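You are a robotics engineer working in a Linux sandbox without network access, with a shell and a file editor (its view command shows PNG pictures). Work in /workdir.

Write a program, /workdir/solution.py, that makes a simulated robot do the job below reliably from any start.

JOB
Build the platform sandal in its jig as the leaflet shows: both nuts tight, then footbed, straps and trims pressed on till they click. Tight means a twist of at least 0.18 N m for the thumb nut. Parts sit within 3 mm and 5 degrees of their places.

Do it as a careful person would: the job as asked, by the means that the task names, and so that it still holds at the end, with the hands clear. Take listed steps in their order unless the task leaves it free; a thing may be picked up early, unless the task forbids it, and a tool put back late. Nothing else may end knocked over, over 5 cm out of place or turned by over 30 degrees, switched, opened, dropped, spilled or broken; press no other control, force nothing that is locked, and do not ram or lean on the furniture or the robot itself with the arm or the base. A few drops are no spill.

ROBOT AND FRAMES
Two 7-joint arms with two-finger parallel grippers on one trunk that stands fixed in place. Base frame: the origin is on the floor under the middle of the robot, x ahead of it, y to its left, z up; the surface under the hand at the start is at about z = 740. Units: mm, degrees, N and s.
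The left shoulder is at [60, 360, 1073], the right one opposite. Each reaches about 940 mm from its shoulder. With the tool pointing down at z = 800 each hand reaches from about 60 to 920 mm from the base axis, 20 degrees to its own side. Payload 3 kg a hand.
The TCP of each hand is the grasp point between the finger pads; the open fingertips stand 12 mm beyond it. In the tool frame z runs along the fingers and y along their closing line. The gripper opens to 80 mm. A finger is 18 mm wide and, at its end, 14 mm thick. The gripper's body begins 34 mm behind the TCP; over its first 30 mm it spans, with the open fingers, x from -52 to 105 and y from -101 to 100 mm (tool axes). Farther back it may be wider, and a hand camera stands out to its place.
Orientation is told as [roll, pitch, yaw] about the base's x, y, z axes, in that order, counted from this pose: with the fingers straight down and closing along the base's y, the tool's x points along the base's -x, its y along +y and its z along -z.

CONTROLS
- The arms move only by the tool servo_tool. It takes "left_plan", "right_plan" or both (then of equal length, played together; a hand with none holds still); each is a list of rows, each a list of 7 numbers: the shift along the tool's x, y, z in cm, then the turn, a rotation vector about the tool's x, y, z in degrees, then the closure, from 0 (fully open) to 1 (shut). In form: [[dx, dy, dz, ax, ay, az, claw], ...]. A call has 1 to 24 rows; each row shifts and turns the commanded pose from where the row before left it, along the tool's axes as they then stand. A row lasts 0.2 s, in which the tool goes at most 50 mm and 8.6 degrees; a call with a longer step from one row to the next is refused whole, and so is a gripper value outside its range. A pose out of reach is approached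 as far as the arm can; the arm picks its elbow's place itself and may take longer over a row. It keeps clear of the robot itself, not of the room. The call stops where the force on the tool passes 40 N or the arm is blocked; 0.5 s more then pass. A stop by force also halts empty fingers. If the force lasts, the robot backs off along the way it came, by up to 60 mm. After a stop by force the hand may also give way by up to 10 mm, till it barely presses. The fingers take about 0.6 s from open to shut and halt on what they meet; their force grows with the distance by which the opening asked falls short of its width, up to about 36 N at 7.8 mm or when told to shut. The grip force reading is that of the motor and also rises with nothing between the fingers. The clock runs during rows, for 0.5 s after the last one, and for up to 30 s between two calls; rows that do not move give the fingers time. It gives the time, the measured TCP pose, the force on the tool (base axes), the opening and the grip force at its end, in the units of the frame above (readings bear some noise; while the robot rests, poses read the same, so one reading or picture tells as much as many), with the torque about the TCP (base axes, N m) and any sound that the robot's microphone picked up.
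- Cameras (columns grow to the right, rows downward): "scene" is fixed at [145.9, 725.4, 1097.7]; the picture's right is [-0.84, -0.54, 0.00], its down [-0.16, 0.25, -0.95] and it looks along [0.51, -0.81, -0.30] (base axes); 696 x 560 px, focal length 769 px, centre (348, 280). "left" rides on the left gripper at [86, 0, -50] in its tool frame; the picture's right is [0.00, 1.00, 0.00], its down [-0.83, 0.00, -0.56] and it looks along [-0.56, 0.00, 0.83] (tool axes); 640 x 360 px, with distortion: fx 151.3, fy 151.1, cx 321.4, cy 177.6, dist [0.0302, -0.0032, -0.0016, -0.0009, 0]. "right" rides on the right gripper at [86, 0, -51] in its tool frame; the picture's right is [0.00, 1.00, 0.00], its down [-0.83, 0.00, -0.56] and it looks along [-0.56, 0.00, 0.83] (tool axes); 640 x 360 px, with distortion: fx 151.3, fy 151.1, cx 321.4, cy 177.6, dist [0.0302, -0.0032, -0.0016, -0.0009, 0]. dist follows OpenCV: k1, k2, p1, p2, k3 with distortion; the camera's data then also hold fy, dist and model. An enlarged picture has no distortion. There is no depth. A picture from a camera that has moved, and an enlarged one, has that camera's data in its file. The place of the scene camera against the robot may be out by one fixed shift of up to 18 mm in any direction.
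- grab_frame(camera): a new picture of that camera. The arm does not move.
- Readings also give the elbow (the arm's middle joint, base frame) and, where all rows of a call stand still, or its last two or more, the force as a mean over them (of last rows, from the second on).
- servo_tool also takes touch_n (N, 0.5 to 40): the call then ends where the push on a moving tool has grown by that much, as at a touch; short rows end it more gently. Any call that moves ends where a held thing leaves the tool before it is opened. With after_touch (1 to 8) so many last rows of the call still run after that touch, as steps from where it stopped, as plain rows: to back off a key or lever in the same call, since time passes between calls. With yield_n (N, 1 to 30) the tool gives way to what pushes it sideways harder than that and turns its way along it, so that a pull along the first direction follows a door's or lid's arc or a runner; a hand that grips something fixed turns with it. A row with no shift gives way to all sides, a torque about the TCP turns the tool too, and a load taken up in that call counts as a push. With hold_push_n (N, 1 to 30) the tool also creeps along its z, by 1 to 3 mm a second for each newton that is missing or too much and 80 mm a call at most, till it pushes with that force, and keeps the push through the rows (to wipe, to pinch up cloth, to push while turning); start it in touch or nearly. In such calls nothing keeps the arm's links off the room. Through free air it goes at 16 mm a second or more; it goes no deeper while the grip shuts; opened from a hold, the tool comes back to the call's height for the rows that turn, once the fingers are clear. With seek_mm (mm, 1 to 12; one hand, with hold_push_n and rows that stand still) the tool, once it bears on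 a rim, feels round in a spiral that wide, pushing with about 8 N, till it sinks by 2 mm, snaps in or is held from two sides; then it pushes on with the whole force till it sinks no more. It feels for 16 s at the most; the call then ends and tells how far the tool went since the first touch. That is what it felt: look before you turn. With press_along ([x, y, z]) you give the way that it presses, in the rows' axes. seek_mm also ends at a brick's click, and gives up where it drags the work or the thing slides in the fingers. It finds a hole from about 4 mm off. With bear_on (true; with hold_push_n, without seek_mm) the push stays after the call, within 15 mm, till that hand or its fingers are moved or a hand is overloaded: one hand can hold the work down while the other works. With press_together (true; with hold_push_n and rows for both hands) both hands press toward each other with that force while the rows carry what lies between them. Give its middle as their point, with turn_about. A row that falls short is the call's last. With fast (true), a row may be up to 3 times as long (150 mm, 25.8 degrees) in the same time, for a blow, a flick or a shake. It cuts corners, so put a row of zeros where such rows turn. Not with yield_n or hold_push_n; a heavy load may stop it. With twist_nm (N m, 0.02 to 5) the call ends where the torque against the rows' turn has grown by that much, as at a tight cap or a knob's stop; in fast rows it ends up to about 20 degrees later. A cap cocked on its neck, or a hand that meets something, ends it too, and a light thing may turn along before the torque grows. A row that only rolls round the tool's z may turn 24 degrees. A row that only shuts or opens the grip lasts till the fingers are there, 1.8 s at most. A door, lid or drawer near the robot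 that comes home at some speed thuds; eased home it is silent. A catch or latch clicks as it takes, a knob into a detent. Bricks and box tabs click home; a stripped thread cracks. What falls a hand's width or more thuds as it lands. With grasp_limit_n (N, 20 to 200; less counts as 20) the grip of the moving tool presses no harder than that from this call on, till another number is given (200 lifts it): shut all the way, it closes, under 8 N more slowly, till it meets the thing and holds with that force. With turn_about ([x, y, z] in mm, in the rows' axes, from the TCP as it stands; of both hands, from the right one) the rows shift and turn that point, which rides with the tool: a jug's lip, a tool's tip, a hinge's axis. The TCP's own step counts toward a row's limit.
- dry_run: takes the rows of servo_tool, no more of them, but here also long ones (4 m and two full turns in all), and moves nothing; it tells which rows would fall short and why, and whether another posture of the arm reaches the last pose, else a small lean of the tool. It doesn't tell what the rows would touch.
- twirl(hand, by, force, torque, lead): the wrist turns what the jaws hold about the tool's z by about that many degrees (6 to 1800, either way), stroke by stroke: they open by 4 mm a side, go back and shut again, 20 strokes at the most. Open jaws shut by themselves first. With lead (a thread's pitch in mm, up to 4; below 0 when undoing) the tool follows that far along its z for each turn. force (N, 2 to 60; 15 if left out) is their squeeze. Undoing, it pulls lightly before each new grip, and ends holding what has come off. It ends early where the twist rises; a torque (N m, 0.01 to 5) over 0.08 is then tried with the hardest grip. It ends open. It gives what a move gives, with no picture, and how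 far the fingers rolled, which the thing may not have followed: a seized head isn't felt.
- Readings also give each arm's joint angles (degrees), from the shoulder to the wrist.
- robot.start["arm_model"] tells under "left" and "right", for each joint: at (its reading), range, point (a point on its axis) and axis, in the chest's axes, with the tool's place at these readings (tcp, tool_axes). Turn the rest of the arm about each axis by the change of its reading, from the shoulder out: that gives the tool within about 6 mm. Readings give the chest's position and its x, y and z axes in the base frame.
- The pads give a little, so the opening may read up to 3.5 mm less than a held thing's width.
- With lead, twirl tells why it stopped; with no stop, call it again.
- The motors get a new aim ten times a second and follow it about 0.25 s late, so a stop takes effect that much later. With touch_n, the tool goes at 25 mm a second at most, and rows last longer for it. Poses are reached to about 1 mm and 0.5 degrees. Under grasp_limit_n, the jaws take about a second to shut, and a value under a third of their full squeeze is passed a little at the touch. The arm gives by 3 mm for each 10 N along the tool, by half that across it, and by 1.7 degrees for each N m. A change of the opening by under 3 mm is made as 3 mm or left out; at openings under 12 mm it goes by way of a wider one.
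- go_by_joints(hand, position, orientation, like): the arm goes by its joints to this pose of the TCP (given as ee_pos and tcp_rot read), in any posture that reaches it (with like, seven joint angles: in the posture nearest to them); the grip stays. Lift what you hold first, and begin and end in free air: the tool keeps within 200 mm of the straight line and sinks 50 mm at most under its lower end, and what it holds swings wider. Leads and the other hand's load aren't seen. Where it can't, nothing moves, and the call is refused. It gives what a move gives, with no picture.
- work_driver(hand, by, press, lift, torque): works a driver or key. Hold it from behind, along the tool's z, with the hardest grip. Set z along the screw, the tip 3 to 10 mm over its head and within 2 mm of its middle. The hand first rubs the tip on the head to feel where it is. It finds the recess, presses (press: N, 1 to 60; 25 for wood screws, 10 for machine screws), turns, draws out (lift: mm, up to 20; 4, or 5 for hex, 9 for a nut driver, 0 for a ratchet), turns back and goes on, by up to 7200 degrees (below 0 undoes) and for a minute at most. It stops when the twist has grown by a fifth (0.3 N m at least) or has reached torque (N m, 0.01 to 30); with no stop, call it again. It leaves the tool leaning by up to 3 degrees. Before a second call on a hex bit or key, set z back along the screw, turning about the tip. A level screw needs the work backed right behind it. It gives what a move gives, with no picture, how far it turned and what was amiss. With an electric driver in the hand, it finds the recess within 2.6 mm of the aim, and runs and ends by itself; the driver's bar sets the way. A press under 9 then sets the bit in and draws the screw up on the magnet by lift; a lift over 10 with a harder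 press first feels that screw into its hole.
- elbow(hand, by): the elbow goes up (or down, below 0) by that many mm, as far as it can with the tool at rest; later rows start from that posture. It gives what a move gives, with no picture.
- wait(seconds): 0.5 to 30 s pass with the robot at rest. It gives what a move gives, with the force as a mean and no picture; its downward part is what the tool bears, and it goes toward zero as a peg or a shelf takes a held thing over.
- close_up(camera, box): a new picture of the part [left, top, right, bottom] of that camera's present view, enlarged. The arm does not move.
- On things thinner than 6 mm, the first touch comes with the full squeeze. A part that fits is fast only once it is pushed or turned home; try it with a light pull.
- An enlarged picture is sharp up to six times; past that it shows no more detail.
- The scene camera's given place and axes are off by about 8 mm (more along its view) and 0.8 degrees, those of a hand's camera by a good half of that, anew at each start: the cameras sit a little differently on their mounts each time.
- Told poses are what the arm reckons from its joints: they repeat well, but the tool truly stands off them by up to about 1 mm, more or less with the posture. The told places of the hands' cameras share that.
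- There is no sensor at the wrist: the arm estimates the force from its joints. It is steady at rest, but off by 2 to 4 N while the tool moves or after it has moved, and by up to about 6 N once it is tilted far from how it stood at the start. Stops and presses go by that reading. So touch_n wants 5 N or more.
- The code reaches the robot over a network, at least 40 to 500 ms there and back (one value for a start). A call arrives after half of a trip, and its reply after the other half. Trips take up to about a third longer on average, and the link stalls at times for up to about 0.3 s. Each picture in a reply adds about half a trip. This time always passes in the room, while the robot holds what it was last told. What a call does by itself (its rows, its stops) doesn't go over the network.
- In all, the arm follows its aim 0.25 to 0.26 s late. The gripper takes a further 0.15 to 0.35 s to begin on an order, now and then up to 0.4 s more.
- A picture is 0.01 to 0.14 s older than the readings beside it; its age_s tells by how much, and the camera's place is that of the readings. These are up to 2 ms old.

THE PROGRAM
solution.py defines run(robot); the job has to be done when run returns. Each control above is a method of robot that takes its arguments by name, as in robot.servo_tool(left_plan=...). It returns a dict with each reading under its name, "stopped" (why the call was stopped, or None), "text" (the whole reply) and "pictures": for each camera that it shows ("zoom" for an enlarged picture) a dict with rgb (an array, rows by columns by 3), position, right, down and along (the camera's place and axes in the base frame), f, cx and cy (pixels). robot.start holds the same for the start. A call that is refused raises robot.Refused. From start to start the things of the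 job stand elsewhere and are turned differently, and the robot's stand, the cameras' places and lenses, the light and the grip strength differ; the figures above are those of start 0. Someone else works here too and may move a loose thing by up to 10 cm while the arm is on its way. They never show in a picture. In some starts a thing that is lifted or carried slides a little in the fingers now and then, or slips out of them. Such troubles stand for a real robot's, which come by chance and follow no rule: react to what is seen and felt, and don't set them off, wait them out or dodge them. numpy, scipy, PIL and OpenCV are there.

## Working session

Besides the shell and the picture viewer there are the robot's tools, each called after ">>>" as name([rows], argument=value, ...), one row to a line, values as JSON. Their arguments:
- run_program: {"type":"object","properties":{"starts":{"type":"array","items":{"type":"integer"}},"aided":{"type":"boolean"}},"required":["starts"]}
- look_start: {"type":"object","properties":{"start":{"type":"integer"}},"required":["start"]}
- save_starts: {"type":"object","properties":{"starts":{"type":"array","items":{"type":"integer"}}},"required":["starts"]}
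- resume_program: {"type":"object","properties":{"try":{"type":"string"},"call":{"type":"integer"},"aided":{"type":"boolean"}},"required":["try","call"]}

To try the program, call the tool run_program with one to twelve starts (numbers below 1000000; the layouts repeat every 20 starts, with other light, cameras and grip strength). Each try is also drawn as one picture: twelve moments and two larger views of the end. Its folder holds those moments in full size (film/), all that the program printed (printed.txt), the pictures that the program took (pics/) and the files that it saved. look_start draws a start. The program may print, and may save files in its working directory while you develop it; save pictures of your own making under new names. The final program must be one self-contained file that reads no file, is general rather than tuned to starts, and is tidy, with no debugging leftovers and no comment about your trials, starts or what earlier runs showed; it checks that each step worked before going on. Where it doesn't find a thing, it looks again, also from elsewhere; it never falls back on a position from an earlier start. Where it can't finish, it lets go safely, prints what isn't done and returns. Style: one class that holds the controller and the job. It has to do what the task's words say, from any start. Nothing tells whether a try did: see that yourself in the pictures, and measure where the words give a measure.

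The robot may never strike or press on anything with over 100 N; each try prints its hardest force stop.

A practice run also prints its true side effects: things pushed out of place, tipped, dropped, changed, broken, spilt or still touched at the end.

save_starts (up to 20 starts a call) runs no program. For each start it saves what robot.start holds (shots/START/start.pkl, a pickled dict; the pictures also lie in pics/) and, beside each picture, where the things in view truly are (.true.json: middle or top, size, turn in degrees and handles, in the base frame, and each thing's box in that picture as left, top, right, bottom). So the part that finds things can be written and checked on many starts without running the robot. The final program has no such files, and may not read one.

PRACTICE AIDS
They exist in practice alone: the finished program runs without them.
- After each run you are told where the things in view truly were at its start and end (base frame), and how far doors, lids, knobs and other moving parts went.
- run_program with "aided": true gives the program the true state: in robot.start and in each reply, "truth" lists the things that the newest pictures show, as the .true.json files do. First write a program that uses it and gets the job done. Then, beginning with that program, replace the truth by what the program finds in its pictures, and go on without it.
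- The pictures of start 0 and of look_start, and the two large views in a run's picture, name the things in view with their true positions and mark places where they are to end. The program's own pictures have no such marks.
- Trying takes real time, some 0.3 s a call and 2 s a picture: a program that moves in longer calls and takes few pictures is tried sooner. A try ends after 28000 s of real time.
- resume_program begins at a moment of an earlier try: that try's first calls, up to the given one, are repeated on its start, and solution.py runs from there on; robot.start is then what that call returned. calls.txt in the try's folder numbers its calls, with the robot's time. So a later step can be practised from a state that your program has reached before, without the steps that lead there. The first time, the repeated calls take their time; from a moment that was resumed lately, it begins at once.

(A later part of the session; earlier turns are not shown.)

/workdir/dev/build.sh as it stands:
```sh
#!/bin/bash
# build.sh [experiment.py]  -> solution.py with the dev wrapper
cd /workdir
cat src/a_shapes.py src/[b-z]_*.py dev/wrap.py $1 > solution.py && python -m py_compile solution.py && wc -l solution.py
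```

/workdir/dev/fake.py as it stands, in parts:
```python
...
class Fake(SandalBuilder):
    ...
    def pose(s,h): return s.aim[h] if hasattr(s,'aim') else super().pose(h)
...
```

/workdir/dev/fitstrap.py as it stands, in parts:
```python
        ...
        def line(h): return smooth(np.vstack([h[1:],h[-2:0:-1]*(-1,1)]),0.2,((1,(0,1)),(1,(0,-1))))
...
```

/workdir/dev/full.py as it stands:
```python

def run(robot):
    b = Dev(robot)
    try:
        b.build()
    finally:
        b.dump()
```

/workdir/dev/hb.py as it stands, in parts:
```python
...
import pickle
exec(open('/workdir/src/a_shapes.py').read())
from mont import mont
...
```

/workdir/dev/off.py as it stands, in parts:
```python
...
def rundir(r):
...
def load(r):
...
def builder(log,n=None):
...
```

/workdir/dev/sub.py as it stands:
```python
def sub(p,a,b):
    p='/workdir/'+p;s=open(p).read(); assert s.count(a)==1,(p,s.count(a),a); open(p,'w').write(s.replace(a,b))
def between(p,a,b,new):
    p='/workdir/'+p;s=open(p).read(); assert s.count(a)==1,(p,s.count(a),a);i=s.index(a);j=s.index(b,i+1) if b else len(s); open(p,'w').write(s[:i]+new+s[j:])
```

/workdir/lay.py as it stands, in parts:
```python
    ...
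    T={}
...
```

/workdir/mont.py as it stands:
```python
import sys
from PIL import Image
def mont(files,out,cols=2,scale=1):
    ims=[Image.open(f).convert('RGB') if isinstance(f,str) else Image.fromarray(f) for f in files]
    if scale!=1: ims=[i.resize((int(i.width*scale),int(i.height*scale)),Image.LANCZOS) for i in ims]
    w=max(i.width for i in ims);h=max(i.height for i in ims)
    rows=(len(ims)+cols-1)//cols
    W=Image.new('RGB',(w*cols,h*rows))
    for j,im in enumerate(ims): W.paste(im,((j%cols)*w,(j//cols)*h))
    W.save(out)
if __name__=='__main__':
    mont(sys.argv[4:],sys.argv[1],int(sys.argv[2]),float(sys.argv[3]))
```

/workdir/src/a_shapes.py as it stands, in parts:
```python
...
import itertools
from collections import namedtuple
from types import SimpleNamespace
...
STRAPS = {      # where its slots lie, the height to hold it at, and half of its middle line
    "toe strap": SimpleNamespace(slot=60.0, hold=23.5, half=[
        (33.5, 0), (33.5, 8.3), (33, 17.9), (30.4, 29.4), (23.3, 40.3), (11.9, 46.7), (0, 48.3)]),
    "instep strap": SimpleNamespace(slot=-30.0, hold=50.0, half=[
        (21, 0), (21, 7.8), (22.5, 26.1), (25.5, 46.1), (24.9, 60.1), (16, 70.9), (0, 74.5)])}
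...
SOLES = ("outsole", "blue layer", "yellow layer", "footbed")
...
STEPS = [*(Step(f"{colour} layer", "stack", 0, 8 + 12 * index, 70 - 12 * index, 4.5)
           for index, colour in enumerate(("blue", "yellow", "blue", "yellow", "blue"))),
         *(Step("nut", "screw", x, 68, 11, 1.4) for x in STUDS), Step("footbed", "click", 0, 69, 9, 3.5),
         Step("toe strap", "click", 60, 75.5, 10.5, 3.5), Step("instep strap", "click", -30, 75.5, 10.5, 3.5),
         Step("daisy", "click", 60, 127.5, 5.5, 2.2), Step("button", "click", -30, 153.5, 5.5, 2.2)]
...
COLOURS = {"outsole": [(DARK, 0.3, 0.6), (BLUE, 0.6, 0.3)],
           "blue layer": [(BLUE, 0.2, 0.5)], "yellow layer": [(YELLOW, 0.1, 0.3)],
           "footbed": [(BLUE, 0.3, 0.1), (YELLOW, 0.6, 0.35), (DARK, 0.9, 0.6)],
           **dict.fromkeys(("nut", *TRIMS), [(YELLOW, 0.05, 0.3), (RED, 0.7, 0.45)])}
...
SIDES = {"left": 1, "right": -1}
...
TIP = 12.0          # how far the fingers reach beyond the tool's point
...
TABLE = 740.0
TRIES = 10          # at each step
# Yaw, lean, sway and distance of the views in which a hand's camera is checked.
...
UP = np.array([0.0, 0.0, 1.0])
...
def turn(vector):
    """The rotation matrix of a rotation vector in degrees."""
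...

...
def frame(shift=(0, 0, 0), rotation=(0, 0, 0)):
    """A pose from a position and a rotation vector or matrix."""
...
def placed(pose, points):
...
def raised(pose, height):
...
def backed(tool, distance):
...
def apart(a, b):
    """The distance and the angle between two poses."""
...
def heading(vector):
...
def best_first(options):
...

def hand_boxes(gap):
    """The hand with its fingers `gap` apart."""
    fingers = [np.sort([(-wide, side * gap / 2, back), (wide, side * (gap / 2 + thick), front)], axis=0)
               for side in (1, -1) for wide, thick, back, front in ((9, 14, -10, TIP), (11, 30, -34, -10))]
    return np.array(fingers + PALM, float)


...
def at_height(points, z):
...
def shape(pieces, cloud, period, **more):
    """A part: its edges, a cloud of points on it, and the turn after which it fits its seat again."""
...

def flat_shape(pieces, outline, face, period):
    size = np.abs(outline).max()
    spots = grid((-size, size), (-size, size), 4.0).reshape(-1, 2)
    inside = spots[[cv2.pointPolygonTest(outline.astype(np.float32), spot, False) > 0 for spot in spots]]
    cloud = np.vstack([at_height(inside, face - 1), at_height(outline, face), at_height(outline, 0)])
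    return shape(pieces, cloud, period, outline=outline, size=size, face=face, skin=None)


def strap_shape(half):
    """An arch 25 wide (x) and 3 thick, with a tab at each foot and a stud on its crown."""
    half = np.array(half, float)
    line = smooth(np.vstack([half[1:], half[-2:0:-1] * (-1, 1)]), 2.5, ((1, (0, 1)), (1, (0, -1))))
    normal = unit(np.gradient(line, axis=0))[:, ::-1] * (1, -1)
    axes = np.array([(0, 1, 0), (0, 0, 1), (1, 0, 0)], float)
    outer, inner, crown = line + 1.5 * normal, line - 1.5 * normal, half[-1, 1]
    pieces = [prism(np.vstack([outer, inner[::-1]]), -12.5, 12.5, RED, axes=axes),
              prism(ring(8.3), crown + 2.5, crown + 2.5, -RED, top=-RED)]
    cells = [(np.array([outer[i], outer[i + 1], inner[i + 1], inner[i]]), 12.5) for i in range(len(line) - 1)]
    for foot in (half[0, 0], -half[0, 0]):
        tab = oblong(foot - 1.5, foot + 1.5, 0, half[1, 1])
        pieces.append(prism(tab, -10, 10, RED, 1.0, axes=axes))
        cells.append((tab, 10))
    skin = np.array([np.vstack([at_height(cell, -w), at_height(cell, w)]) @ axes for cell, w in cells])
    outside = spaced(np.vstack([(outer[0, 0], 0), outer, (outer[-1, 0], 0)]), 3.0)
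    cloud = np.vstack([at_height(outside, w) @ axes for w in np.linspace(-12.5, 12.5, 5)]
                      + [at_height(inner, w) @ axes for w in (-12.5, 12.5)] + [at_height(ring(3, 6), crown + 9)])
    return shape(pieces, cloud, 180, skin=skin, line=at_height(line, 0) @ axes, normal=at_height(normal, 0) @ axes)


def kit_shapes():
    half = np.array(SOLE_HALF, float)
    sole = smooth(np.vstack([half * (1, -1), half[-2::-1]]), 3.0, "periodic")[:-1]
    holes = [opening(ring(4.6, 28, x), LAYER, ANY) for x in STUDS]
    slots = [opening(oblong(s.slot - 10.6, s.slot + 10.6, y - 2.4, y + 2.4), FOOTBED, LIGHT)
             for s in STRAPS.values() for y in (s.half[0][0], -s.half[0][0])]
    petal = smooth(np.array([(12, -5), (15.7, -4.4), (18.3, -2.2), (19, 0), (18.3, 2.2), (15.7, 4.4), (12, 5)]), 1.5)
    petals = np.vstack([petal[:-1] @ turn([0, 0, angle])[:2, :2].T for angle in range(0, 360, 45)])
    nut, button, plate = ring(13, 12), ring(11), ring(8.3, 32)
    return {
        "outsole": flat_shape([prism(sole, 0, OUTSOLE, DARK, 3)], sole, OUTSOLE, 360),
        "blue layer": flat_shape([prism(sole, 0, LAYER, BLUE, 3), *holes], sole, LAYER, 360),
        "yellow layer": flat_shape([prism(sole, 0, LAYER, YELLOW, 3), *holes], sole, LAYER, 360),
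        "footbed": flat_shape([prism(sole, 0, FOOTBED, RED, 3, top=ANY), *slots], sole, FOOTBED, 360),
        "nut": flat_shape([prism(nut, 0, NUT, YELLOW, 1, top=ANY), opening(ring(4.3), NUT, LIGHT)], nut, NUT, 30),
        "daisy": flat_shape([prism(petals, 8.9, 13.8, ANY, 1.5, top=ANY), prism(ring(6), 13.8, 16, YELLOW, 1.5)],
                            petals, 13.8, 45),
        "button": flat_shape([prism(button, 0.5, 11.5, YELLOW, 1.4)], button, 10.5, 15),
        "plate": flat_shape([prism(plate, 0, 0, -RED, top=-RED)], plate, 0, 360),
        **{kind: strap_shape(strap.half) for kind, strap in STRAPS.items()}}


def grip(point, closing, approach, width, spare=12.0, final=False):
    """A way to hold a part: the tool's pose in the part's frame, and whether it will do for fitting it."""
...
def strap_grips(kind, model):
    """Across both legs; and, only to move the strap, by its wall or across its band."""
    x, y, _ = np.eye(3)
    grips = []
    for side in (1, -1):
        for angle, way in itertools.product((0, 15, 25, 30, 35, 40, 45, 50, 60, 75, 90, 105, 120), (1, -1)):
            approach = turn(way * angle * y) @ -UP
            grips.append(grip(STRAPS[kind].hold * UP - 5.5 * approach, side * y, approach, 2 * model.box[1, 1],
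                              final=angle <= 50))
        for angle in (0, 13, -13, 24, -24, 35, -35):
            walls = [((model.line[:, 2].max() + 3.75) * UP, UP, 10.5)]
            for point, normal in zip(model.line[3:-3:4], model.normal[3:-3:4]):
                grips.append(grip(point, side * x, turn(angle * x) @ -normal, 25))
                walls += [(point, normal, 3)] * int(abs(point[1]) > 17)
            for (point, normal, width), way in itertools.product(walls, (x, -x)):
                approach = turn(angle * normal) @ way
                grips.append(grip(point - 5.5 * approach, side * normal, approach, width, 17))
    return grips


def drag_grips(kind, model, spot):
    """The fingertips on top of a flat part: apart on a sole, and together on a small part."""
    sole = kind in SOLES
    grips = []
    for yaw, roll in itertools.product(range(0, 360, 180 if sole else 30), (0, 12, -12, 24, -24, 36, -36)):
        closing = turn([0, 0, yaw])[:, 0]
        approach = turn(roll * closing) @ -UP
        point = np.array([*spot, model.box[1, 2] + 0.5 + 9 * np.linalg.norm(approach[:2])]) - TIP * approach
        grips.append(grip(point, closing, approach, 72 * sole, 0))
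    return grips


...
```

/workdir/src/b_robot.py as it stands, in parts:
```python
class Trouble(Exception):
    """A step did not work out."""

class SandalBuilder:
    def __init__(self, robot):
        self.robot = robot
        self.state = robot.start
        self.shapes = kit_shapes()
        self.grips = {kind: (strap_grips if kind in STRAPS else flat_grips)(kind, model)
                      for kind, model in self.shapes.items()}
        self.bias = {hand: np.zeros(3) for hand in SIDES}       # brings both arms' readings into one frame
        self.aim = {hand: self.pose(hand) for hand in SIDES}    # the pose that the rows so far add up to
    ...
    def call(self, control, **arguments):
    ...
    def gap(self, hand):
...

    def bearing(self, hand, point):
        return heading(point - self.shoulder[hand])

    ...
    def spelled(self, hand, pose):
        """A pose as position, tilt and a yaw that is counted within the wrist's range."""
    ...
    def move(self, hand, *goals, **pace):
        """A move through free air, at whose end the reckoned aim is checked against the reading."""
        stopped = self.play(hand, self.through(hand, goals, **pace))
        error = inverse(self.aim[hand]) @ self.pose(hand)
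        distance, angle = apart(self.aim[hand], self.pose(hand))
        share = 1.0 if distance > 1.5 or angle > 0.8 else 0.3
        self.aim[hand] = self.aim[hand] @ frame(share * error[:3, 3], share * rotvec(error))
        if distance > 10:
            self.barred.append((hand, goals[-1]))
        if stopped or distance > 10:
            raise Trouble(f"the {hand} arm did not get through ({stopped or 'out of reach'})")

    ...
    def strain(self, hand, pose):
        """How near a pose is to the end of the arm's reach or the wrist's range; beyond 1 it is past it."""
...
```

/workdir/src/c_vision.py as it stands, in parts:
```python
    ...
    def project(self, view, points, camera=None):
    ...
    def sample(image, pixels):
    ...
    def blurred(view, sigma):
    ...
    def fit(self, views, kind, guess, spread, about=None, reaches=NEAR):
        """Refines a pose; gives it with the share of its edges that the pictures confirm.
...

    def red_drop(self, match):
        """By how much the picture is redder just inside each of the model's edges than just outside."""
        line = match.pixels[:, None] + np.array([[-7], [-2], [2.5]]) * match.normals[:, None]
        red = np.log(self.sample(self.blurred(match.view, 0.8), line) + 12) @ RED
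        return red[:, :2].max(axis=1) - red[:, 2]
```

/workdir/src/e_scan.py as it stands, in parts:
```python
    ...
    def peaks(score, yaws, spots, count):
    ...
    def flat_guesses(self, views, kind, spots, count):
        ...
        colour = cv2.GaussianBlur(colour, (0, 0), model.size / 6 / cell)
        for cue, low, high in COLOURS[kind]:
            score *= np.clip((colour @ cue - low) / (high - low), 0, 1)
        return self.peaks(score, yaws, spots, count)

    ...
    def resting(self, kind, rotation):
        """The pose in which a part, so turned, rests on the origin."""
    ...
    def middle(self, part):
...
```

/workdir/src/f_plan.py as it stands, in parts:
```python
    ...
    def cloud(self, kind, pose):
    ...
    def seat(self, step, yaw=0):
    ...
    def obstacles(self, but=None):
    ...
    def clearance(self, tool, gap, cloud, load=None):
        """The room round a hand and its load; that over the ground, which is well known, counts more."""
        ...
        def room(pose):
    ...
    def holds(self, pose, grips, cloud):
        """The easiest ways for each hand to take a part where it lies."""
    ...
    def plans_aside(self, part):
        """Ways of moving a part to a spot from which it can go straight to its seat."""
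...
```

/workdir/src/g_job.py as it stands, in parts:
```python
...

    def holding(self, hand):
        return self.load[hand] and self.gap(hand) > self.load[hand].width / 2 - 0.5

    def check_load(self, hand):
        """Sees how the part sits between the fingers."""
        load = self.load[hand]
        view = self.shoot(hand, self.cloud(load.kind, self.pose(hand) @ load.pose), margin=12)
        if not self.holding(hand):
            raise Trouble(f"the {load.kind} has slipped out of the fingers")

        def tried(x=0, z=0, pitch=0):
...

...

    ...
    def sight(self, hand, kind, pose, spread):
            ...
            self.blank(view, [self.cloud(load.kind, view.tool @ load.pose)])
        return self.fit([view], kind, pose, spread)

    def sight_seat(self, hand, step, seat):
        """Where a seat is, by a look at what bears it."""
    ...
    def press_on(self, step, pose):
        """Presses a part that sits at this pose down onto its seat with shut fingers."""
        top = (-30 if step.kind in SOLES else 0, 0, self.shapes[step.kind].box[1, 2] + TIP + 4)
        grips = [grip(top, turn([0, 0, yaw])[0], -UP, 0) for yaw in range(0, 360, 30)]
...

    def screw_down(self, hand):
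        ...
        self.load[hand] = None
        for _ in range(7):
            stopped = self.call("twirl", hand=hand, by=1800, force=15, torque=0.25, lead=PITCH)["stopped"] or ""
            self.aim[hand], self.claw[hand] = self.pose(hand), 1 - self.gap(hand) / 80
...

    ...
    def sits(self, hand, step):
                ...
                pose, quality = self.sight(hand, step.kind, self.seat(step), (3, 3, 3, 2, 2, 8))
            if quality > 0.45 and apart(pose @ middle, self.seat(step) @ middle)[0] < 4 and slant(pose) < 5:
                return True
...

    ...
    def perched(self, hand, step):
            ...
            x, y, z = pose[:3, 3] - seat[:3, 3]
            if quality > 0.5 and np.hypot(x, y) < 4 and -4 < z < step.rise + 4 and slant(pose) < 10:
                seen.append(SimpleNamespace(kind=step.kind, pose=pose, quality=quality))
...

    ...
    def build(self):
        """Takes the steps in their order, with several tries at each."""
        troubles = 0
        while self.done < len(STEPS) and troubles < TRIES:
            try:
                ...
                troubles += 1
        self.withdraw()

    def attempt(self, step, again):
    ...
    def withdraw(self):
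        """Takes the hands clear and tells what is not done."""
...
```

View /tmp/m.png

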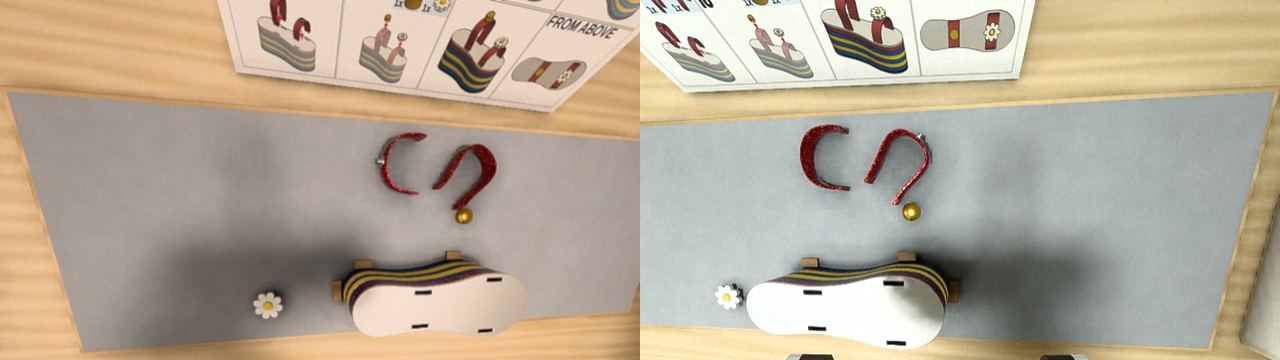

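```bash
cd /workdir/dev; cat > /tmp/a.py <<'EOF'
from off import *
log,V=load('025_start37')
b=builder(log,813)
p=[p for p in b.parts if p.kind=='toe strap'][0]
cl=b.obstacles()
rows=[]
print(b.shoulder,b.board[:3,3])
for hand in SIDES:
  for g in b.grips[p.kind]:
    T=p.pose@g.pose
    if T[2,2]>-0.57: continue
    st=[b.strain(hand,x) for x in (T,backed(T,100),raised(T,110))]
    P=(T,*(backed(T,d) for d in (15,35,65,100)),*(raised(T,h) for h in (20,50,100)))
    rm=[b.clearance(x,g.gap,cl) for x in P]
    rr=min(b.clearance(x,g.gap,b.room) for x in P)
    rows.append((max(0,max(st)-1)*100+max(0,1.5-min(rm)),hand,g.width,b.spelled(hand,T).round(),np.round(st,2).tolist(),round(min(rm),1),int(np.argmin(rm)),round(rr,1)))
for r in sorted(rows,key=lambda r:r[0])[:22]: print(round(r[0],1),*r[1:])
EOF
python - < /tmp/a.py; cd ..; grep -E "take toe|take ins|reach" runs/02[0-3]_start[13]7/notes.txt | cut -c1-220
```

```text
{'left': array([  59.8,  360. , 1073. ]), 'right': array([  60., -360., 1073.])} [680.  -80.1 749.5]
0.0 right 3 [826. -24. 767.  13. -20. 213.] [0.95, 0.95, 0.95] 1.5 0 11.4
4.2 right 3 [827. -24. 767.   7. -11. 213.] [1.04, 0.95, 0.99] 3.1 0 16.3
4.7 right 3 [820. -31. 767.  11.  -8.  54.] [1.02, 0.87, 0.97] -1.0 0 16.3
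5.6 right 10.5 [847. -15. 767.  -2. -24. 176.] [1.06, 0.81, 0.98] 2.6 0 11.4
6.1 right 3 [816. -40. 767.  12.  -4.  71.] [1.02, 0.9, 0.98] -2.2 0 16.3
7.2 right 3 [814. -50. 767.  13.  -2.  81.] [1.03, 0.93, 0.98] -2.9 0 16.3
8.3 right 3 [814. -51. 767.  24.  -4.  81.] [0.96, 0.81, 0.9] -6.8 0 11.4
8.5 right 3 [819. -32. 767.  20. -14.  54.] [0.9, 0.66, 0.83] -7.0 0 3.7
8.8 right 3 [815. -41. 767.  23.  -8.  71.] [0.93, 0.75, 0.87] -7.3 0 11.4
10.0 right 3 [827. -24. 767.   7. -11.  33.] [1.04, 0.88, 0.99] -4.4 1 16.3
10.3 left 10.5 [ 847.  -15.  767.   -2.  -24. -184.] [1.1, 0.85, 1.03] 2.6 0 11.4
12.2 right 3 [820. -31. 767.  11.  -8. 234.] [1.09, 1.1, 1.09] -1.0 0 16.3
13.7 right 3 [814. -50. 767.  13.  -2. -99.] [1.09, 1.08, 1.09] -2.9 0 16.3
14.3 right 3 [814. -49. 767.  -0.  -0.  81.] [1.13, 1.1, 1.1] 0.7 0 23.8
14.3 right 3 [814. -49. 767.  -0.  -0. -99.] [1.13, 1.1, 1.1] 0.7 0 23.8
15.7 right 10.5 [846. -14. 766.  -2. -35. 176.] [0.97, 0.69, 0.87] -14.2 0 7.8
16.4 right 3 [816. -39. 767.  -0.  -0.  71.] [1.16, 1.13, 1.13] 1.9 0 23.6
16.4 right 3 [ 816.  -39.  767.   -0.   -0. -109.] [1.16, 1.16, 1.16] 1.9 0 23.6
16.7 right 3 [826. -24. 767.  13. -20.  33.] [0.91, 0.63, 0.82] -15.2 2 11.4
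16.8 left 10.5 [ 846.  -14.  766.   -2.  -35. -184.] [1.01, 0.74, 0.91] -14.2 0 7.8
17.5 right 3 [814. -51. 767.  24.  -4. -99.] [1.09, 1.08, 1.09] -6.8 0 11.4
17.7 left 3 [ 826.  -24.  767.   13.  -20. -147.] [1.18, 1.04, 1.12] 1.5 0 11.4
164 t231 TROUBLE ['fetch', 'reach_for', 'inspect', 'inspect'] Trouble('the blue layer is not where it was')
```

```bash
cd /workdir/dev; cat > strapmc.py <<'EOF'
from off import *
log=pickle.load(open(rundir('025_start37')+'/log.pkl','rb'))
b=builder(log,813);b.parts=[]
rng=np.random.default_rng(1);t=time.time()
board0=b.board.copy();room0=b.room.copy()
for kind in STRAPS:
    out=[]
    for i in range(int(sys.argv[1])):
        d=frame([0,rng.choice([50,0,-50,-100]),0]);b.board=b.sandal=d@board0;b.room=placed(d,room0)
        R=turn([0,0,rng.uniform(0,360)])@turn([0,90,0])
        pose=frame(placed(b.board,(rng.uniform(-110,110),rng.uniform(150,205),0)))@b.resting(kind,R)
        p=SimpleNamespace(kind=kind,pose=pose);b.parts=[p]
        H=best_first(b.holds(pose,b.grips[kind],b.obstacles()))
        out.append((H[0].cost if H else 99,len(H),b.middle(p)[0]))
    out=np.array(out)
    print(kind,len(b.grips[kind]),'none',(out[:,0]==99).mean(),'>7',(out[:,0]>7).mean(),'median',np.median(out[:,0]).round(1),'x of none',np.sort(out[out[:,0]==99,2]).round(),round(time.time()-t))
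EOF
python strapmc.py 100
```

```text
toe strap 430 none 0.21 >7 0.22 median 3.4 x of none [842. 845. 850. 851. 866. 867. 871. 871. 872. 873. 873. 874. 874. 875. 877. 877. 881. 882. 883. 883. 885.] 20
instep strap 640 none 0.22 >7 0.22 median 3.6 x of none [832. 851. 859. 859. 860. 861. 864. 865. 871. 871. 874. 875. 876. 876. 876. 877. 880. 882. 882. 883. 883. 885.] 46
```

```bash
cd /workdir/dev; cat > /tmp/b.py <<'EOF'
import off,sys
from off import *
def make(angles,stepk,spares,depths=(5.5,)):
  def strap_grips(kind, model):
    x, y, _ = np.eye(3)
    grips = []
    for side in (1, -1):
        for angle, way in itertools.product((0, 15, 25, 30, 35, 40, 45, 50, 60, 75, 90, 105, 120), (1, -1)):
            approach = turn(way * angle * y) @ -UP
            grips.append(grip(STRAPS[kind].hold * UP - 5.5 * approach, side * y, approach, 2 * model.box[1, 1], final=angle <= 50))
        for angle in angles:
            walls = [((model.line[:, 2].max() + 3.75) * UP, UP, 10.5)]
            for point, normal in zip(model.line[3:-3:4], model.normal[3:-3:4]):
                grips.append(grip(point, side * x, turn(angle * x) @ -normal, 25))
            for point, normal in zip(model.line[2:-2:stepk], model.normal[2:-2:stepk]):
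                walls += [(point, normal, 3)] * int(abs(point[1]) > 17)
            for (point, normal, width), way,spare,depth in itertools.product(walls, (x, -x),spares,depths):
                approach = turn(angle * normal) @ way
                grips.append(grip(point - depth * approach, side * normal, approach, width, spare))
    return grips
  return strap_grips
A=(0,13,-13,24,-24,35,-35);B=(0,12,-12,20,-20,27,-27,34,-34)
off.strap_grips=eval(sys.argv[2])
exec(open('strapmc.py').read())
EOF
cp /tmp/b.py b_tmp.py; (python b_tmp.py 100 "make(B,2,(17,))"; python b_tmp.py 100 "make(A,4,(17,27))" ) > /tmp/o1 & (python b_tmp.py 100 "make(A,4,(17,),(5.5,12))"; python b_tmp.py 100 "make(B,3,(23,),(10,))") > /tmp/o2; wait; cat /tmp/o1 /tmp/o2
```

```text
toe strap 862 none 0.18 >7 0.19 median 3.3 x of none [842. 845. 850. 851. 864. 867. 871. 872. 873. 873. 874. 874. 875. 881. 882. 883. 883. 885.] 53
instep strap 1276 none 0.22 >7 0.26 median 3.8 x of none [832. 854. 859. 860. 861. 863. 864. 865. 871. 871. 875. 876. 876. 876. 877. 880. 882. 882. 883. 883. 885. 885.] 121
toe strap 710 none 0.2 >7 0.2 median 2.6 x of none [842. 845. 850. 851. 866. 867. 871. 871. 872. 873. 873. 874. 874. 875. 877. 881. 882. 883. 883. 885.] 43
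instep strap 1060 none 0.2 >7 0.2 median 3.2 x of none [832. 859. 860. 864. 865. 871. 871. 874. 874. 875. 876. 876. 876. 877. 880. 882. 882. 883. 883. 885.] 103
toe strap 710 none 0.18 >7 0.18 median 3.0 x of none [842. 845. 850. 851. 867. 871. 871. 872. 873. 873. 874. 874. 875. 881. 882. 883. 883. 885.] 44
instep strap 1060 none 0.15 >7 0.16 median 3.1 x of none [832. 859. 860. 871. 875. 876. 876. 876. 877. 880. 882. 882. 883. 883. 885.] 104
toe strap 646 none 0.13 >7 0.13 median 2.8 x of none [851. 867. 871. 872. 873. 873. 874. 874. 875. 881. 882. 883. 885.] 37
instep strap 1024 none 0.1 >7 0.1 median 3.1 x of none [859. 860. 871. 876. 876. 877. 880. 882. 882. 883.] 95
```

```bash
cd /workdir/dev; cat >> b_tmp.py <<'EOF'
EOF
sed -i 's/^A=(0,13.*/A=(0,13,-13,24,-24,35,-35);B=(0,12,-12,20,-20,27,-27,34,-34);C=(0,12,-12,21,-21,29,-29,36,-36,44,-44)/' b_tmp.py
(python b_tmp.py 100 "make(C,3,(23,),(10,))"; python b_tmp.py 100 "make(C,3,(23,),(14,))" ) > /tmp/o1 & (python b_tmp.py 100 "make(C,3,(29,),(14,))"; python b_tmp.py 100 "make(C,3,(17,),(14,))") > /tmp/o2; wait; cat /tmp/o1 /tmp/o2
```

```text
toe strap 778 none 0.17 >7 0.18 median 2.7 x of none [850. 851. 867. 871. 871. 872. 873. 873. 874. 874. 875. 877. 881. 882. 883. 883. 885.] 56
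instep strap 1240 none 0.12 >7 0.15 median 3.1 x of none [859. 863. 871. 876. 876. 876. 877. 880. 882. 882. 883. 885.] 142
toe strap 778 none 0.11 >7 0.11 median 2.5 x of none [871. 871. 872. 873. 873. 874. 875. 881. 882. 883. 885.] 57
instep strap 1240 none 0.09 >7 0.1 median 2.8 x of none [859. 871. 876. 876. 877. 880. 882. 882. 883.] 150
toe strap 778 none 0.11 >7 0.11 median 2.4 x of none [871. 871. 872. 873. 873. 874. 875. 881. 882. 883. 885.] 58
instep strap 1240 none 0.08 >7 0.08 median 2.6 x of none [871. 876. 876. 877. 880. 882. 882. 883.] 151
toe strap 778 none 0.11 >7 0.11 median 3.0 x of none [871. 871. 872. 873. 873. 874. 875. 881. 882. 883. 885.] 57
instep strap 1240 none 0.1 >7 0.1 median 2.9 x of none [859. 871. 876. 876. 876. 877. 880. 882. 882. 883.] 146
```

```bash
cd /workdir/dev; sed '/^exec(open/d' b_tmp.py > b_tmp2.py; cat >> b_tmp2.py <<'EOF'
log=pickle.load(open(rundir('025_start37')+'/log.pkl','rb'))
b=builder(log,813);b.parts=[]
rng=np.random.default_rng(1)
board0=b.board.copy();room0=b.room.copy();kind='toe strap'
for i in range(60):
    d=frame([0,rng.choice([50,0,-50,-100]),0]);b.board=b.sandal=d@board0;b.room=placed(d,room0)
    R=turn([0,0,rng.uniform(0,360)])@turn([0,90,0])
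    pose=frame(placed(b.board,(rng.uniform(-110,110),rng.uniform(150,205),0)))@b.resting(kind,R)
    p=SimpleNamespace(kind=kind,pose=pose);b.parts=[p];cl=b.obstacles()
    if b.middle(p)[0]<848 or b.holds(pose,b.grips[kind],cl): continue
    print(b.middle(p),'crown',round(heading(pose[:3,2])))
    rows=[]
    for hand in SIDES:
      for g in b.grips[p.kind]:
        T=p.pose@g.pose
        if T[2,2]>-0.57: continue
        st=[b.strain(hand,x) for x in (T,backed(T,100),raised(T,110))]
        if max(st)>1.15: continue
        P=(T,*(backed(T,d) for d in (15,35,65,100)),*(raised(T,h) for h in (20,50,100)))
        rm=[b.clearance(x,g.gap,cl) for x in P]
        rr=[b.clearance(x,g.gap,b.room) for x in P]
        rows.append((max(0,max(st)-1)*100+max(0,1.5-min(rm)),hand,g.width,b.spelled(hand,T).round(),np.round(st,2).tolist(),round(min(rm),1),int(np.argmin(rm)),round(min(rr),1)))
    for r in sorted(rows,key=lambda r:r[0])[:3]: print('    ',round(r[0],1),*r[1:])
EOF
python b_tmp2.py 100 "make(C,3,(23,),(14,))"
```

```text
[882.3  -2.1 762. ] crown -18
     3.4 left 3 [ 872.   37.  774.  -10.  -27. -201.] [1.03, 0.88, 0.95] 9.9 0 20.3
     3.5 right 3 [856. -29. 774.  -6. -28. 169.] [1.03, 0.77, 0.96] 2.7 0 30.0
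     3.7 right 3 [863. -31. 774.  -1. -29. 177.] [1.04, 0.75, 0.96] 1.7 0 28.8
[871.6  23.6 762. ] crown -162
     5.8 left 3 [ 861.    1.  774.  -14.  -25. -210.] [1.06, 0.93, 0.98] 2.8 0 22.8
     5.8 left 3 [ 860.    2.  773.  -18.  -31. -210.] [1.0, 0.93, 0.92] -4.0 0 23.5
     8.0 left 10.5 [847.  23. 774. -28.  -9. -72.] [1.08, 0.88, 1.01] 3.7 0 13.8
[873.5 -42.9 762. ] crown -166
     1.6 right 3 [858. -20. 774.  19. -22. 221.] [1.02, 1.01, 1.0] 1.7 0 20.8
     2.2 right 3 [875. -72. 774.  -2. -29. 175.] [1.02, 0.73, 0.94] 0.9 0 22.0
     2.9 right 3 [882. -73. 774.   2. -29. 185.] [1.03, 0.79, 0.95] 1.9 0 16.5
[871.4 -28.1 762. ] crown 73
     0.6 right 3 [847. -13. 774.  13. -26. 206.] [0.96, 0.9, 0.9] 0.9 0 30.0
     1.4 right 3 [841. -19. 774.  19. -22. 222.] [1.01, 1.01, 1.01] 1.9 0 29.1
     2.9 right 3 [839. -24. 775.  17. -12.  55.] [1.03, 0.82, 0.97] 7.5 0 21.5
[884.9 -13.5 762. ] crown -164
     12.4 right 3 [887. -43. 774.  -1. -29. 177.] [1.12, 0.84, 1.05] 1.9 0 13.3
     12.4 right 3 [887. -43. 774.  -1. -29.  -3.] [1.12, 0.84, 1.05] 1.9 0 17.5
     12.4 right 3 [868.   9. 774.  20. -21. 223.] [1.12, 1.01, 1.05] 1.5 0 14.5
[883.5 -47.2 762. ] crown 113
     3.3 right 10.5 [868. -28. 774.  11. -27. 203.] [1.03, 0.89, 0.95] 1.9 0 20.6
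     7.5 right 3 [855. -51. 774.  26. -12.  65.] [1.03, 0.81, 0.96] -2.7 0 11.4
     10.0 right 3 [855. -50. 775.  19.  -9.  65.] [1.1, 0.92, 1.05] 4.7 0 9.1
```

```bash
cd /workdir/dev; rm b_tmp*.py; cat > /tmp/a.py <<'EOF'
from sub import *
between('src/a_shapes.py','        for angle in (0, 13, -13, 24, -24, 35, -35):','def drag_grips','''        for point, normal, angle in ((*at, angle) for at in bends[1::4] for angle in (0, 13, -13, 24, -24, 35, -35)):
            grips.append(grip(point, side * x, turn(angle * x) @ -normal, 25))
        for (point, normal, width, short), way, angle in itertools.product(
                walls, (x, -x), (0, 12, -12, 20, -20, 27, -27, 34, -34, 42, -42)):
            approach = turn(angle * normal) @ way
            grips.append(grip(point - short * approach, side * normal, approach, width, 26 - width / 2))
    return grips


''')
sub('src/a_shapes.py','''    x, y, _ = np.eye(3)
    grips = []
''','''    x, y, _ = np.eye(3)
    bends = list(zip(model.line, model.normal))[2:-2]
    walls = [(point, normal, 3, 11) for point, normal in bends[::3] if abs(point[1]) > 17]
    walls.append(((model.line[:, 2].max() + 3.75) * UP, UP, 10.5, 5.5))     # over its stud
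    grips = []
''')
sub('src/a_shapes.py','''        for point, normal, angle in ((*at, angle) for at in bends[1::4] for angle in (0, 13, -13, 24, -24, 35, -35)):''','''        for (point, normal), angle in itertools.product(bends[1::4], (0, 13, -13, 24, -24, 35, -35)):''')
sub('src/a_shapes.py','width, 26 - width / 2))','width, 22))')
EOF
python - < /tmp/a.py; python strapmc.py 100 &
cat > /tmp/a.py <<'EOF'
from off import *
SandalBuilder.make_way=lambda s,h:None
SandalBuilder.can_follow=lambda s,h,g:True
log,V=load('025_start37')
b=builder(log,813)
for p in b.parts:
    if p.kind in STRAPS:
        t=time.time();H=best_first(b.holds(p.pose,b.grips[p.kind],b.obstacles()))
        print(p.kind,[(h.hand[0],h.grip.width,round(float(h.cost),1)) for h in H][:6])
        a=next(b.plans_aside(p),None);print('  aside',a and (a.hand,a.grip.width,a.cost,a.seat[:3,3],b.spelled(a.hand,p.pose@a.grip.pose)),time.time()-t)
EOF
python - < /tmp/a.py; wait
```

```text
instep strap [('r', 3, 2.2), ('r', 3, 2.2), ('r', 3, 2.7), ('r', 3, 2.8), ('r', 3, 3.0), ('r', 3, 3.0)]
  aside ('right', 3, np.float64(8.265824060659735), array([ 546.1, -169.1,  752. ]), array([ 819.9, -148.9,  773. ,    0. ,   -0. ,  132.4])) 12.0678391456604
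toe strap [('r', 3, 4.6)]
  aside ('right', 3, np.float64(17.02214643622424), array([ 640. , -280.7,  762. ]), array([822.8, -26.9, 772.3,  12.4, -15.7, 218.5])) 1.1882836818695068
toe strap 690 none 0.13 >7 0.13 median 2.8 x of none [851. 867. 871. 872. 873. 873. 874. 874. 875. 881. 882. 883. 885.] 58
instep strap 1112 none 0.11 >7 0.11 median 3.1 x of none [859. 860. 863. 871. 876. 876. 877. 880. 882. 882. 883.] 144
```

```bash
cd /workdir/dev; cat > /tmp/a.py <<'EOF'
from off import *
import collections
Q=collections.defaultdict(list)
for d in sorted(glob.glob('/workdir/runs/023_*')+glob.glob('/workdir/runs/025_*')):
    log,V=load(d);b=builder(log,10**6)
    vs={v.n:v for v in V}
    for e in log:
        if 'fit' in e and len(e['views'])==1 and e['views'][0] in vs:
            v=vs[e['views'][0]]
            w='sits' if 'sits' in v.tag else 'perched' if 'perched' in v.tag else 'seat' if 'sight_seat' in v.tag else None
            if not w: continue
            k=e['fit'];b.lens[v.hand]=v.lens
            col=None
            if k in SOLES:
                m=b.shapes[k];pts=m.cloud[m.cloud[:,2]==m.face-1][::7]*(0.8,0.8,1)
                px=b.project(v,placed(e['pose'],pts));ok=b.sample(v.free,px)>0
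                c=np.median((np.log(b.sample(b.blurred(v,1.5),px)+12)-v.grey)[ok],axis=0) if ok.any() else np.zeros(3)
                col=[round(float((c@cue-lo)/(hi-lo)),1) for cue,lo,hi in COLOURS[k]]
            if w!='perched' or e['q']>0.45: Q[w,k].append((round(e['q'],2),col and min(col),d[-6:-5]+d[-2:],e['n']))
for k in sorted(Q):
    a=sorted(Q[k],key=lambda x:x[0]);print(k,len(a),'low q',a[:5],'median',a[len(a)//2][0])
    if a[0][1] is not None: print('      low col',sorted(a,key=lambda x:x[1])[:5])
EOF
python - < /tmp/a.py | cut -c1-260
```

```text
('perched', 'blue layer') 2 low q [(0.48, -1.1, 't22', 110), (0.49, 4.1, 't31', 106)] median 0.49
      low col [(0.48, -1.1, 't22', 110), (0.49, 4.1, 't31', 106)]
('perched', 'button') 4 low q [(0.46, None, 't33', 1128), (0.46, None, 't33', 1129), (0.46, None, 't33', 1756), (0.47, None, 't33', 1625)] median 0.46
('perched', 'nut') 34 low q [(0.45, None, 't22', 602), (0.45, None, 't28', 756), (0.45, None, 't29', 523), (0.45, None, 't29', 1097), (0.46, None, 't22', 402)] median 0.49
('perched', 'yellow layer') 5 low q [(0.5, -4.0, 't34', 121), (0.53, -4.2, 't34', 120), (0.59, 7.4, 't33', 307), (0.86, 7.3, 't33', 305), (0.86, 7.3, 't33', 306)] median 0.59
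      low col [(0.53, -4.2, 't34', 120), (0.5, -4.0, 't34', 121), (0.86, 7.3, 't33', 305), (0.86, 7.3, 't33', 306), (0.59, 7.4, 't33', 307)]
('seat', 'blue layer') 35 low q [(0.61, 3.5, 't22', 735), (0.63, 2.4, 't32', 289), (0.63, 3.4, 't37', 453), (0.65, 3.4, 't25', 420), (0.65, 2.8, 't33', 574)] median 0.71
      low col [(0.83, 1.6, 't39', 322), (0.72, 1.8, 't27', 407), (0.78, 1.9, 't29', 494), (0.8, 2.3, 't33', 555), (0.63, 2.4, 't32', 289)]
('seat', 'footbed') 32 low q [(0.7, 2.0, 't32', 408), (0.71, 2.0, 't27', 515), (0.73, 1.8, 't25', 604), (0.73, 2.0, 't33', 701), (0.75, 1.9, 't31', 1006)] median 0.78
      low col [(0.77, 1.4, 't33', 659), (0.78, 1.4, 't20', 594), (0.81, 1.4, 't20', 554), (0.76, 1.6, 't39', 414), (0.76, 1.7, 't38', 413)]
('seat', 'plate') 32 low q [(0.83, None, 't38', 527), (0.83, None, 't33', 729), (0.84, None, 't23', 536), (0.84, None, 't38', 492), (0.84, None, 't25', 630)] median 0.9
('sits', 'blue layer') 94 low q [(0.31, 4.1, 't34', 158), (0.39, 3.8, 't34', 161), (0.6, 2.3, 't31', 850), (0.66, 2.8, 't29', 517), (0.67, 4.0, 't32', 277)] median 0.81
      low col [(0.73, 1.3, 't33', 593), (0.74, 1.3, 't34', 338), (0.7, 1.7, 't39', 341), (0.75, 1.7, 't32', 307), (0.75, 1.7, 't37', 473)]
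('sits', 'button') 11 low q [(0.74, None, 't32', 578), (0.74, None, 't22', 1022), (0.78, None, 't20', 772), (0.81, None, 't31', 1080), (0.82, None, 't38', 541)] median 0.83
('sits', 'daisy') 12 low q [(0.7, None, 't31', 1055), (0.72, None, 't33', 742), (0.73, None, 't22', 973), (0.73, None, 't32', 555), (0.74, None, 't27', 568)] median 0.75
('sits', 'footbed') 65 low q [(0.48, 2.0, 't38', 515), (0.51, 1.9, 't22', 972), (0.51, 1.7, 't22', 996), (0.52, 1.9, 't20', 739), (0.52, 1.8, 't31', 1054)] median 0.66
      low col [(0.59, 0.2, 't22', 872), (0.66, 0.4, 't39', 477), (0.63, 1.0, 't38', 479), (0.59, 1.1, 't22', 960), (0.62, 1.2, 't20', 613)]
('sits', 'instep strap') 12 low q [(0.58, None, 't23', 488), (0.61, None, 't36', 470), (0.61, None, 't39', 478), (0.63, None, 't27', 530), (0.63, None, 't32', 427)] median 0.64
('sits', 'nut') 33 low q [(0.71, None, 't33', 594), (0.72, None, 't34', 299), (0.73, None, 't23', 242), (0.73, None, 't31', 561), (0.74, None, 't34', 339)] median 0.83
('sits', 'toe strap') 14 low q [(0.73, None, 't39', 433), (0.74, None, 't34', 394), (0.76, None, 't36', 416), (0.77, None, 't32', 382), (0.77, None, 't38', 431)] median 0.79
('sits', 'yellow layer') 40 low q [(0.47, -4.6, 't34', 139), (0.74, 9.7, 't34', 372), (0.83, 7.5, 't33', 318), (0.85, 9.7, 't22', 196), (0.85, 8.7, 't33', 202)] median 0.87
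      low col [(0.47, -4.6, 't34', 139), (0.83, 7.5, 't33', 318), (0.86, 7.9, 't22', 239), (0.87, 7.9, 't33', 234), (0.88, 8.0, 't33', 320)]
```

```bash
cd /workdir/dev; cat > /tmp/a.py <<'EOF'
from sub import *
sub('src/a_shapes.py','''TRIES = 10''','''TRIES, ALIKE = 12, 4    # how many tries a step gets, and how many of them may fail in the same way, slips aside
#X''')
import re
s=open('/workdir/src/a_shapes.py').read();s=re.sub(r'\n#X[^\n]*','',s);open('/workdir/src/a_shapes.py','w').write(s)
sub('src/a_shapes.py','''def flat_shape(pieces, outline, face, period):''','''def flat_shape(pieces, outline, face, period, top=None):''')
sub('src/a_shapes.py','''size=size, face=face, skin=None)''','''size=size, face=face, top=top or face, skin=None)''')
sub('src/a_shapes.py','''    return shape(pieces, cloud, 180, skin=skin, line=at_height(line, 0) @ axes, normal=at_height(normal, 0) @ axes)''','''    return shape(pieces, cloud, 180, top=crown + 9, skin=skin,
                 line=at_height(line, 0) @ axes, normal=at_height(normal, 0) @ axes)''')
sub('src/a_shapes.py','petals, 13.8, 45),','petals, 13.8, 45, top=16),')
sub('src/a_shapes.py','button, 10.5, 15),','button, 10.5, 15, top=14),')
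sub('src/a_shapes.py','[*spot, model.box[1, 2] + 0.5','[*spot, model.top + 0.5')
sub('src/b_robot.py','''class SandalBuilder:''','''class Slip(Trouble):
    """A part has left the fingers."""


class SandalBuilder:''')
sub('src/b_robot.py','''        if distance > 10:
            self.barred''','''        self.check_hold(hand)
        if distance > 10:
            self.barred''')
sub('src/b_robot.py','''    def bearing(self''','''    def holding(self, hand):
        return self.load[hand] and self.gap(hand) > self.load[hand].width / 2 - 0.5

    def check_hold(self, hand):
        if self.load[hand] and not self.holding(hand):
            raise Slip(f"the {self.load[hand].kind} has slipped out of the fingers")

    def bearing(self''')
between('src/g_job.py','    def holding(self, hand):','    def check_load','')
sub('src/g_job.py','''        if not self.holding(hand):
            raise Trouble(f"the {load.kind} has slipped out of the fingers")
''','''        self.check_hold(hand)
''')
sub('src/g_job.py','''            if not self.holding(hand):
                raise Trouble(f"the {step.kind} has slipped out of the fingers")
''','''            self.check_hold(hand)
''')
sub('src/g_job.py','''        return self.fit([view], kind, pose, spread)

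''','''        pose, quality = self.fit([view], kind, pose, spread)
        return pose, quality * self.colour_match(view, kind, pose) if kind in SOLES else quality

''')
sub('src/c_vision.py','''    def red_drop(self''','''    def colour_match(self, view, kind, pose):
        """How well, from 0 to 1, the picture shows the colour of a flat part's face at this pose."""
        model = self.shapes[kind]
        pixels = self.project(view, placed(pose, at_height(0.6 * model.outline, model.face)))
        colours = np.log(self.sample(self.blurred(view, 1.5), pixels) + 12) - view.grey
        shown = colours[self.sample(view.free, pixels) > 0]
        return likeness(kind, np.median(shown, axis=0)) if len(shown) else 0.0

    def red_drop(self''')
sub('src/a_shapes.py','''def hand_boxes(gap):''','''def likeness(kind, colours):
    """How well log colours suit a part, from 0 to 1."""
    return np.prod([np.clip((colours @ cue - low) / (high - low), 0, 1) for cue, low, high in COLOURS[kind]], axis=0)


def hand_boxes(gap):''')
sub('src/e_scan.py','''        for cue, low, high in COLOURS[kind]:
            score *= np.clip((colour @ cue - low) / (high - low), 0, 1)
        return self.peaks(score, yaws, spots, count)''','''        return self.peaks(score * likeness(kind, colour), yaws, spots, count)''')
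sub('src/g_job.py','''            if quality > 0.45 and apart(pose @ middle''','''            if quality > 0.52 and apart(pose @ middle''')
sub('src/g_job.py','''            if quality > 0.5 and np.hypot(x, y) < 4 and''','''            if quality > (0.52 if step.kind in STRAPS else 0.6) and np.hypot(x, y) < 4 and''')
sub('src/g_job.py','''0, self.shapes[step.kind].box[1, 2] + TIP + 4)''','''0, self.shapes[step.kind].top + TIP + 2)''')
sub('src/g_job.py','''        for _ in range(7):
            stopped = self.call("twirl"''','''        for _ in range(5):
            stopped = self.call("twirl"''')
between('src/g_job.py','        troubles = 0\n','        self.withdraw()','''        tries, troubles = 0, Counter()
        while self.done < len(STEPS) and tries < TRIES and ALIKE not in troubles.values():
            try:
                self.attempt(STEPS[self.done], again=tries > 0)
                self.done, self.fitter = self.done + 1, None
                tries, troubles = 0, Counter()
            except (Trouble, self.robot.Refused) as trouble:
                print(f"Step {self.done + 1}: {trouble}.")
                tries += 1
                troubles[str(trouble)] += not isinstance(trouble, Slip)
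''')
sub('src/a_shapes.py','from collections import namedtuple','from collections import Counter, namedtuple')
EOF
python - < /tmp/a.py; grep -n "TRIES" ../src/*.py; grep -h -E "twirl" ../runs/02[35]_*/notes.txt | grep -v "!" | awk '{ if ($4 ~ /^\[/) n++; else {print n+1; n=0} }' | sort -n | uniq -c; grep -n "press_on" -A12 ../src/g_job.py | head -20
```

```text
../src/a_shapes.py:77:TRIES, ALIKE = 12, 4    # how many tries a step gets, and how many of them may fail in the same way, slips aside
../src/g_job.py:329:        while self.done < len(STEPS) and tries < TRIES and ALIKE not in troubles.values():
     32 3
      1 66
194:    def press_on(self, step, pose):
195-        """Presses a part that sits at this pose down onto its seat with shut fingers."""
196-        top = (-30 if step.kind in SOLES else 0, 0, self.shapes[step.kind].top + TIP + 2)
197-        grips = [grip(top, turn([0, 0, yaw])[0], -UP, 0) for yaw in range(0, 360, 30)]
198-        seat = self.seat(step)
199-        plan = self.sound_hold(seat, grips, f"no hand can press on the {step.kind}")
200-        hand, tool = plan.hand, seat @ plan.grip.pose
201-        self.claw[hand] = 1.0
202-        self.travel(hand, raised(tool, 30 + pose[2, 3] - seat[2, 3]))
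203-        self.feel(hand, raised(tool, -8), 6 if step.fixing == "click" else 15)
204-        if step.fixing == "click":
205-            self.press(hand)
206-        self.move(hand, raised(tool, 100))
--
258:            hand = self.press_on(step, part.pose)
259-        if step.fixing == "click" and not self.clicked:
260-            raise Trouble(f"the {step.kind} did not click home")
261-        if not self.sits(hand, step):
262-            raise Trouble(f"the {step.kind} does not sit as it should")
263-
```

```bash
cd /workdir/dev; python fake.py 17 3 | cut -c1-300; bash build.sh dev/full.py
```

```text
17 45s r:blu r:yel l:blu r:nut/15 > l:yel drag:blu/0[ 16. -58.] l:blu r:nut r:nut(12) > r:nut drag:foo/0[ 0. 60.] r:foo r:toeW/20(15) > r:toe/40(10) r:insW/12(10) > l:ins/45 r:dai r:but
3 69s r:blu r:yel l:blu r:but > r:nut > l:yel l:blu r:nut r:nut drag:foo/0[ 0. 60.] r:foo l:toeW/20(13) > r:toe/45 r:ins/15 r:dai r:but
1604 solution.py
```

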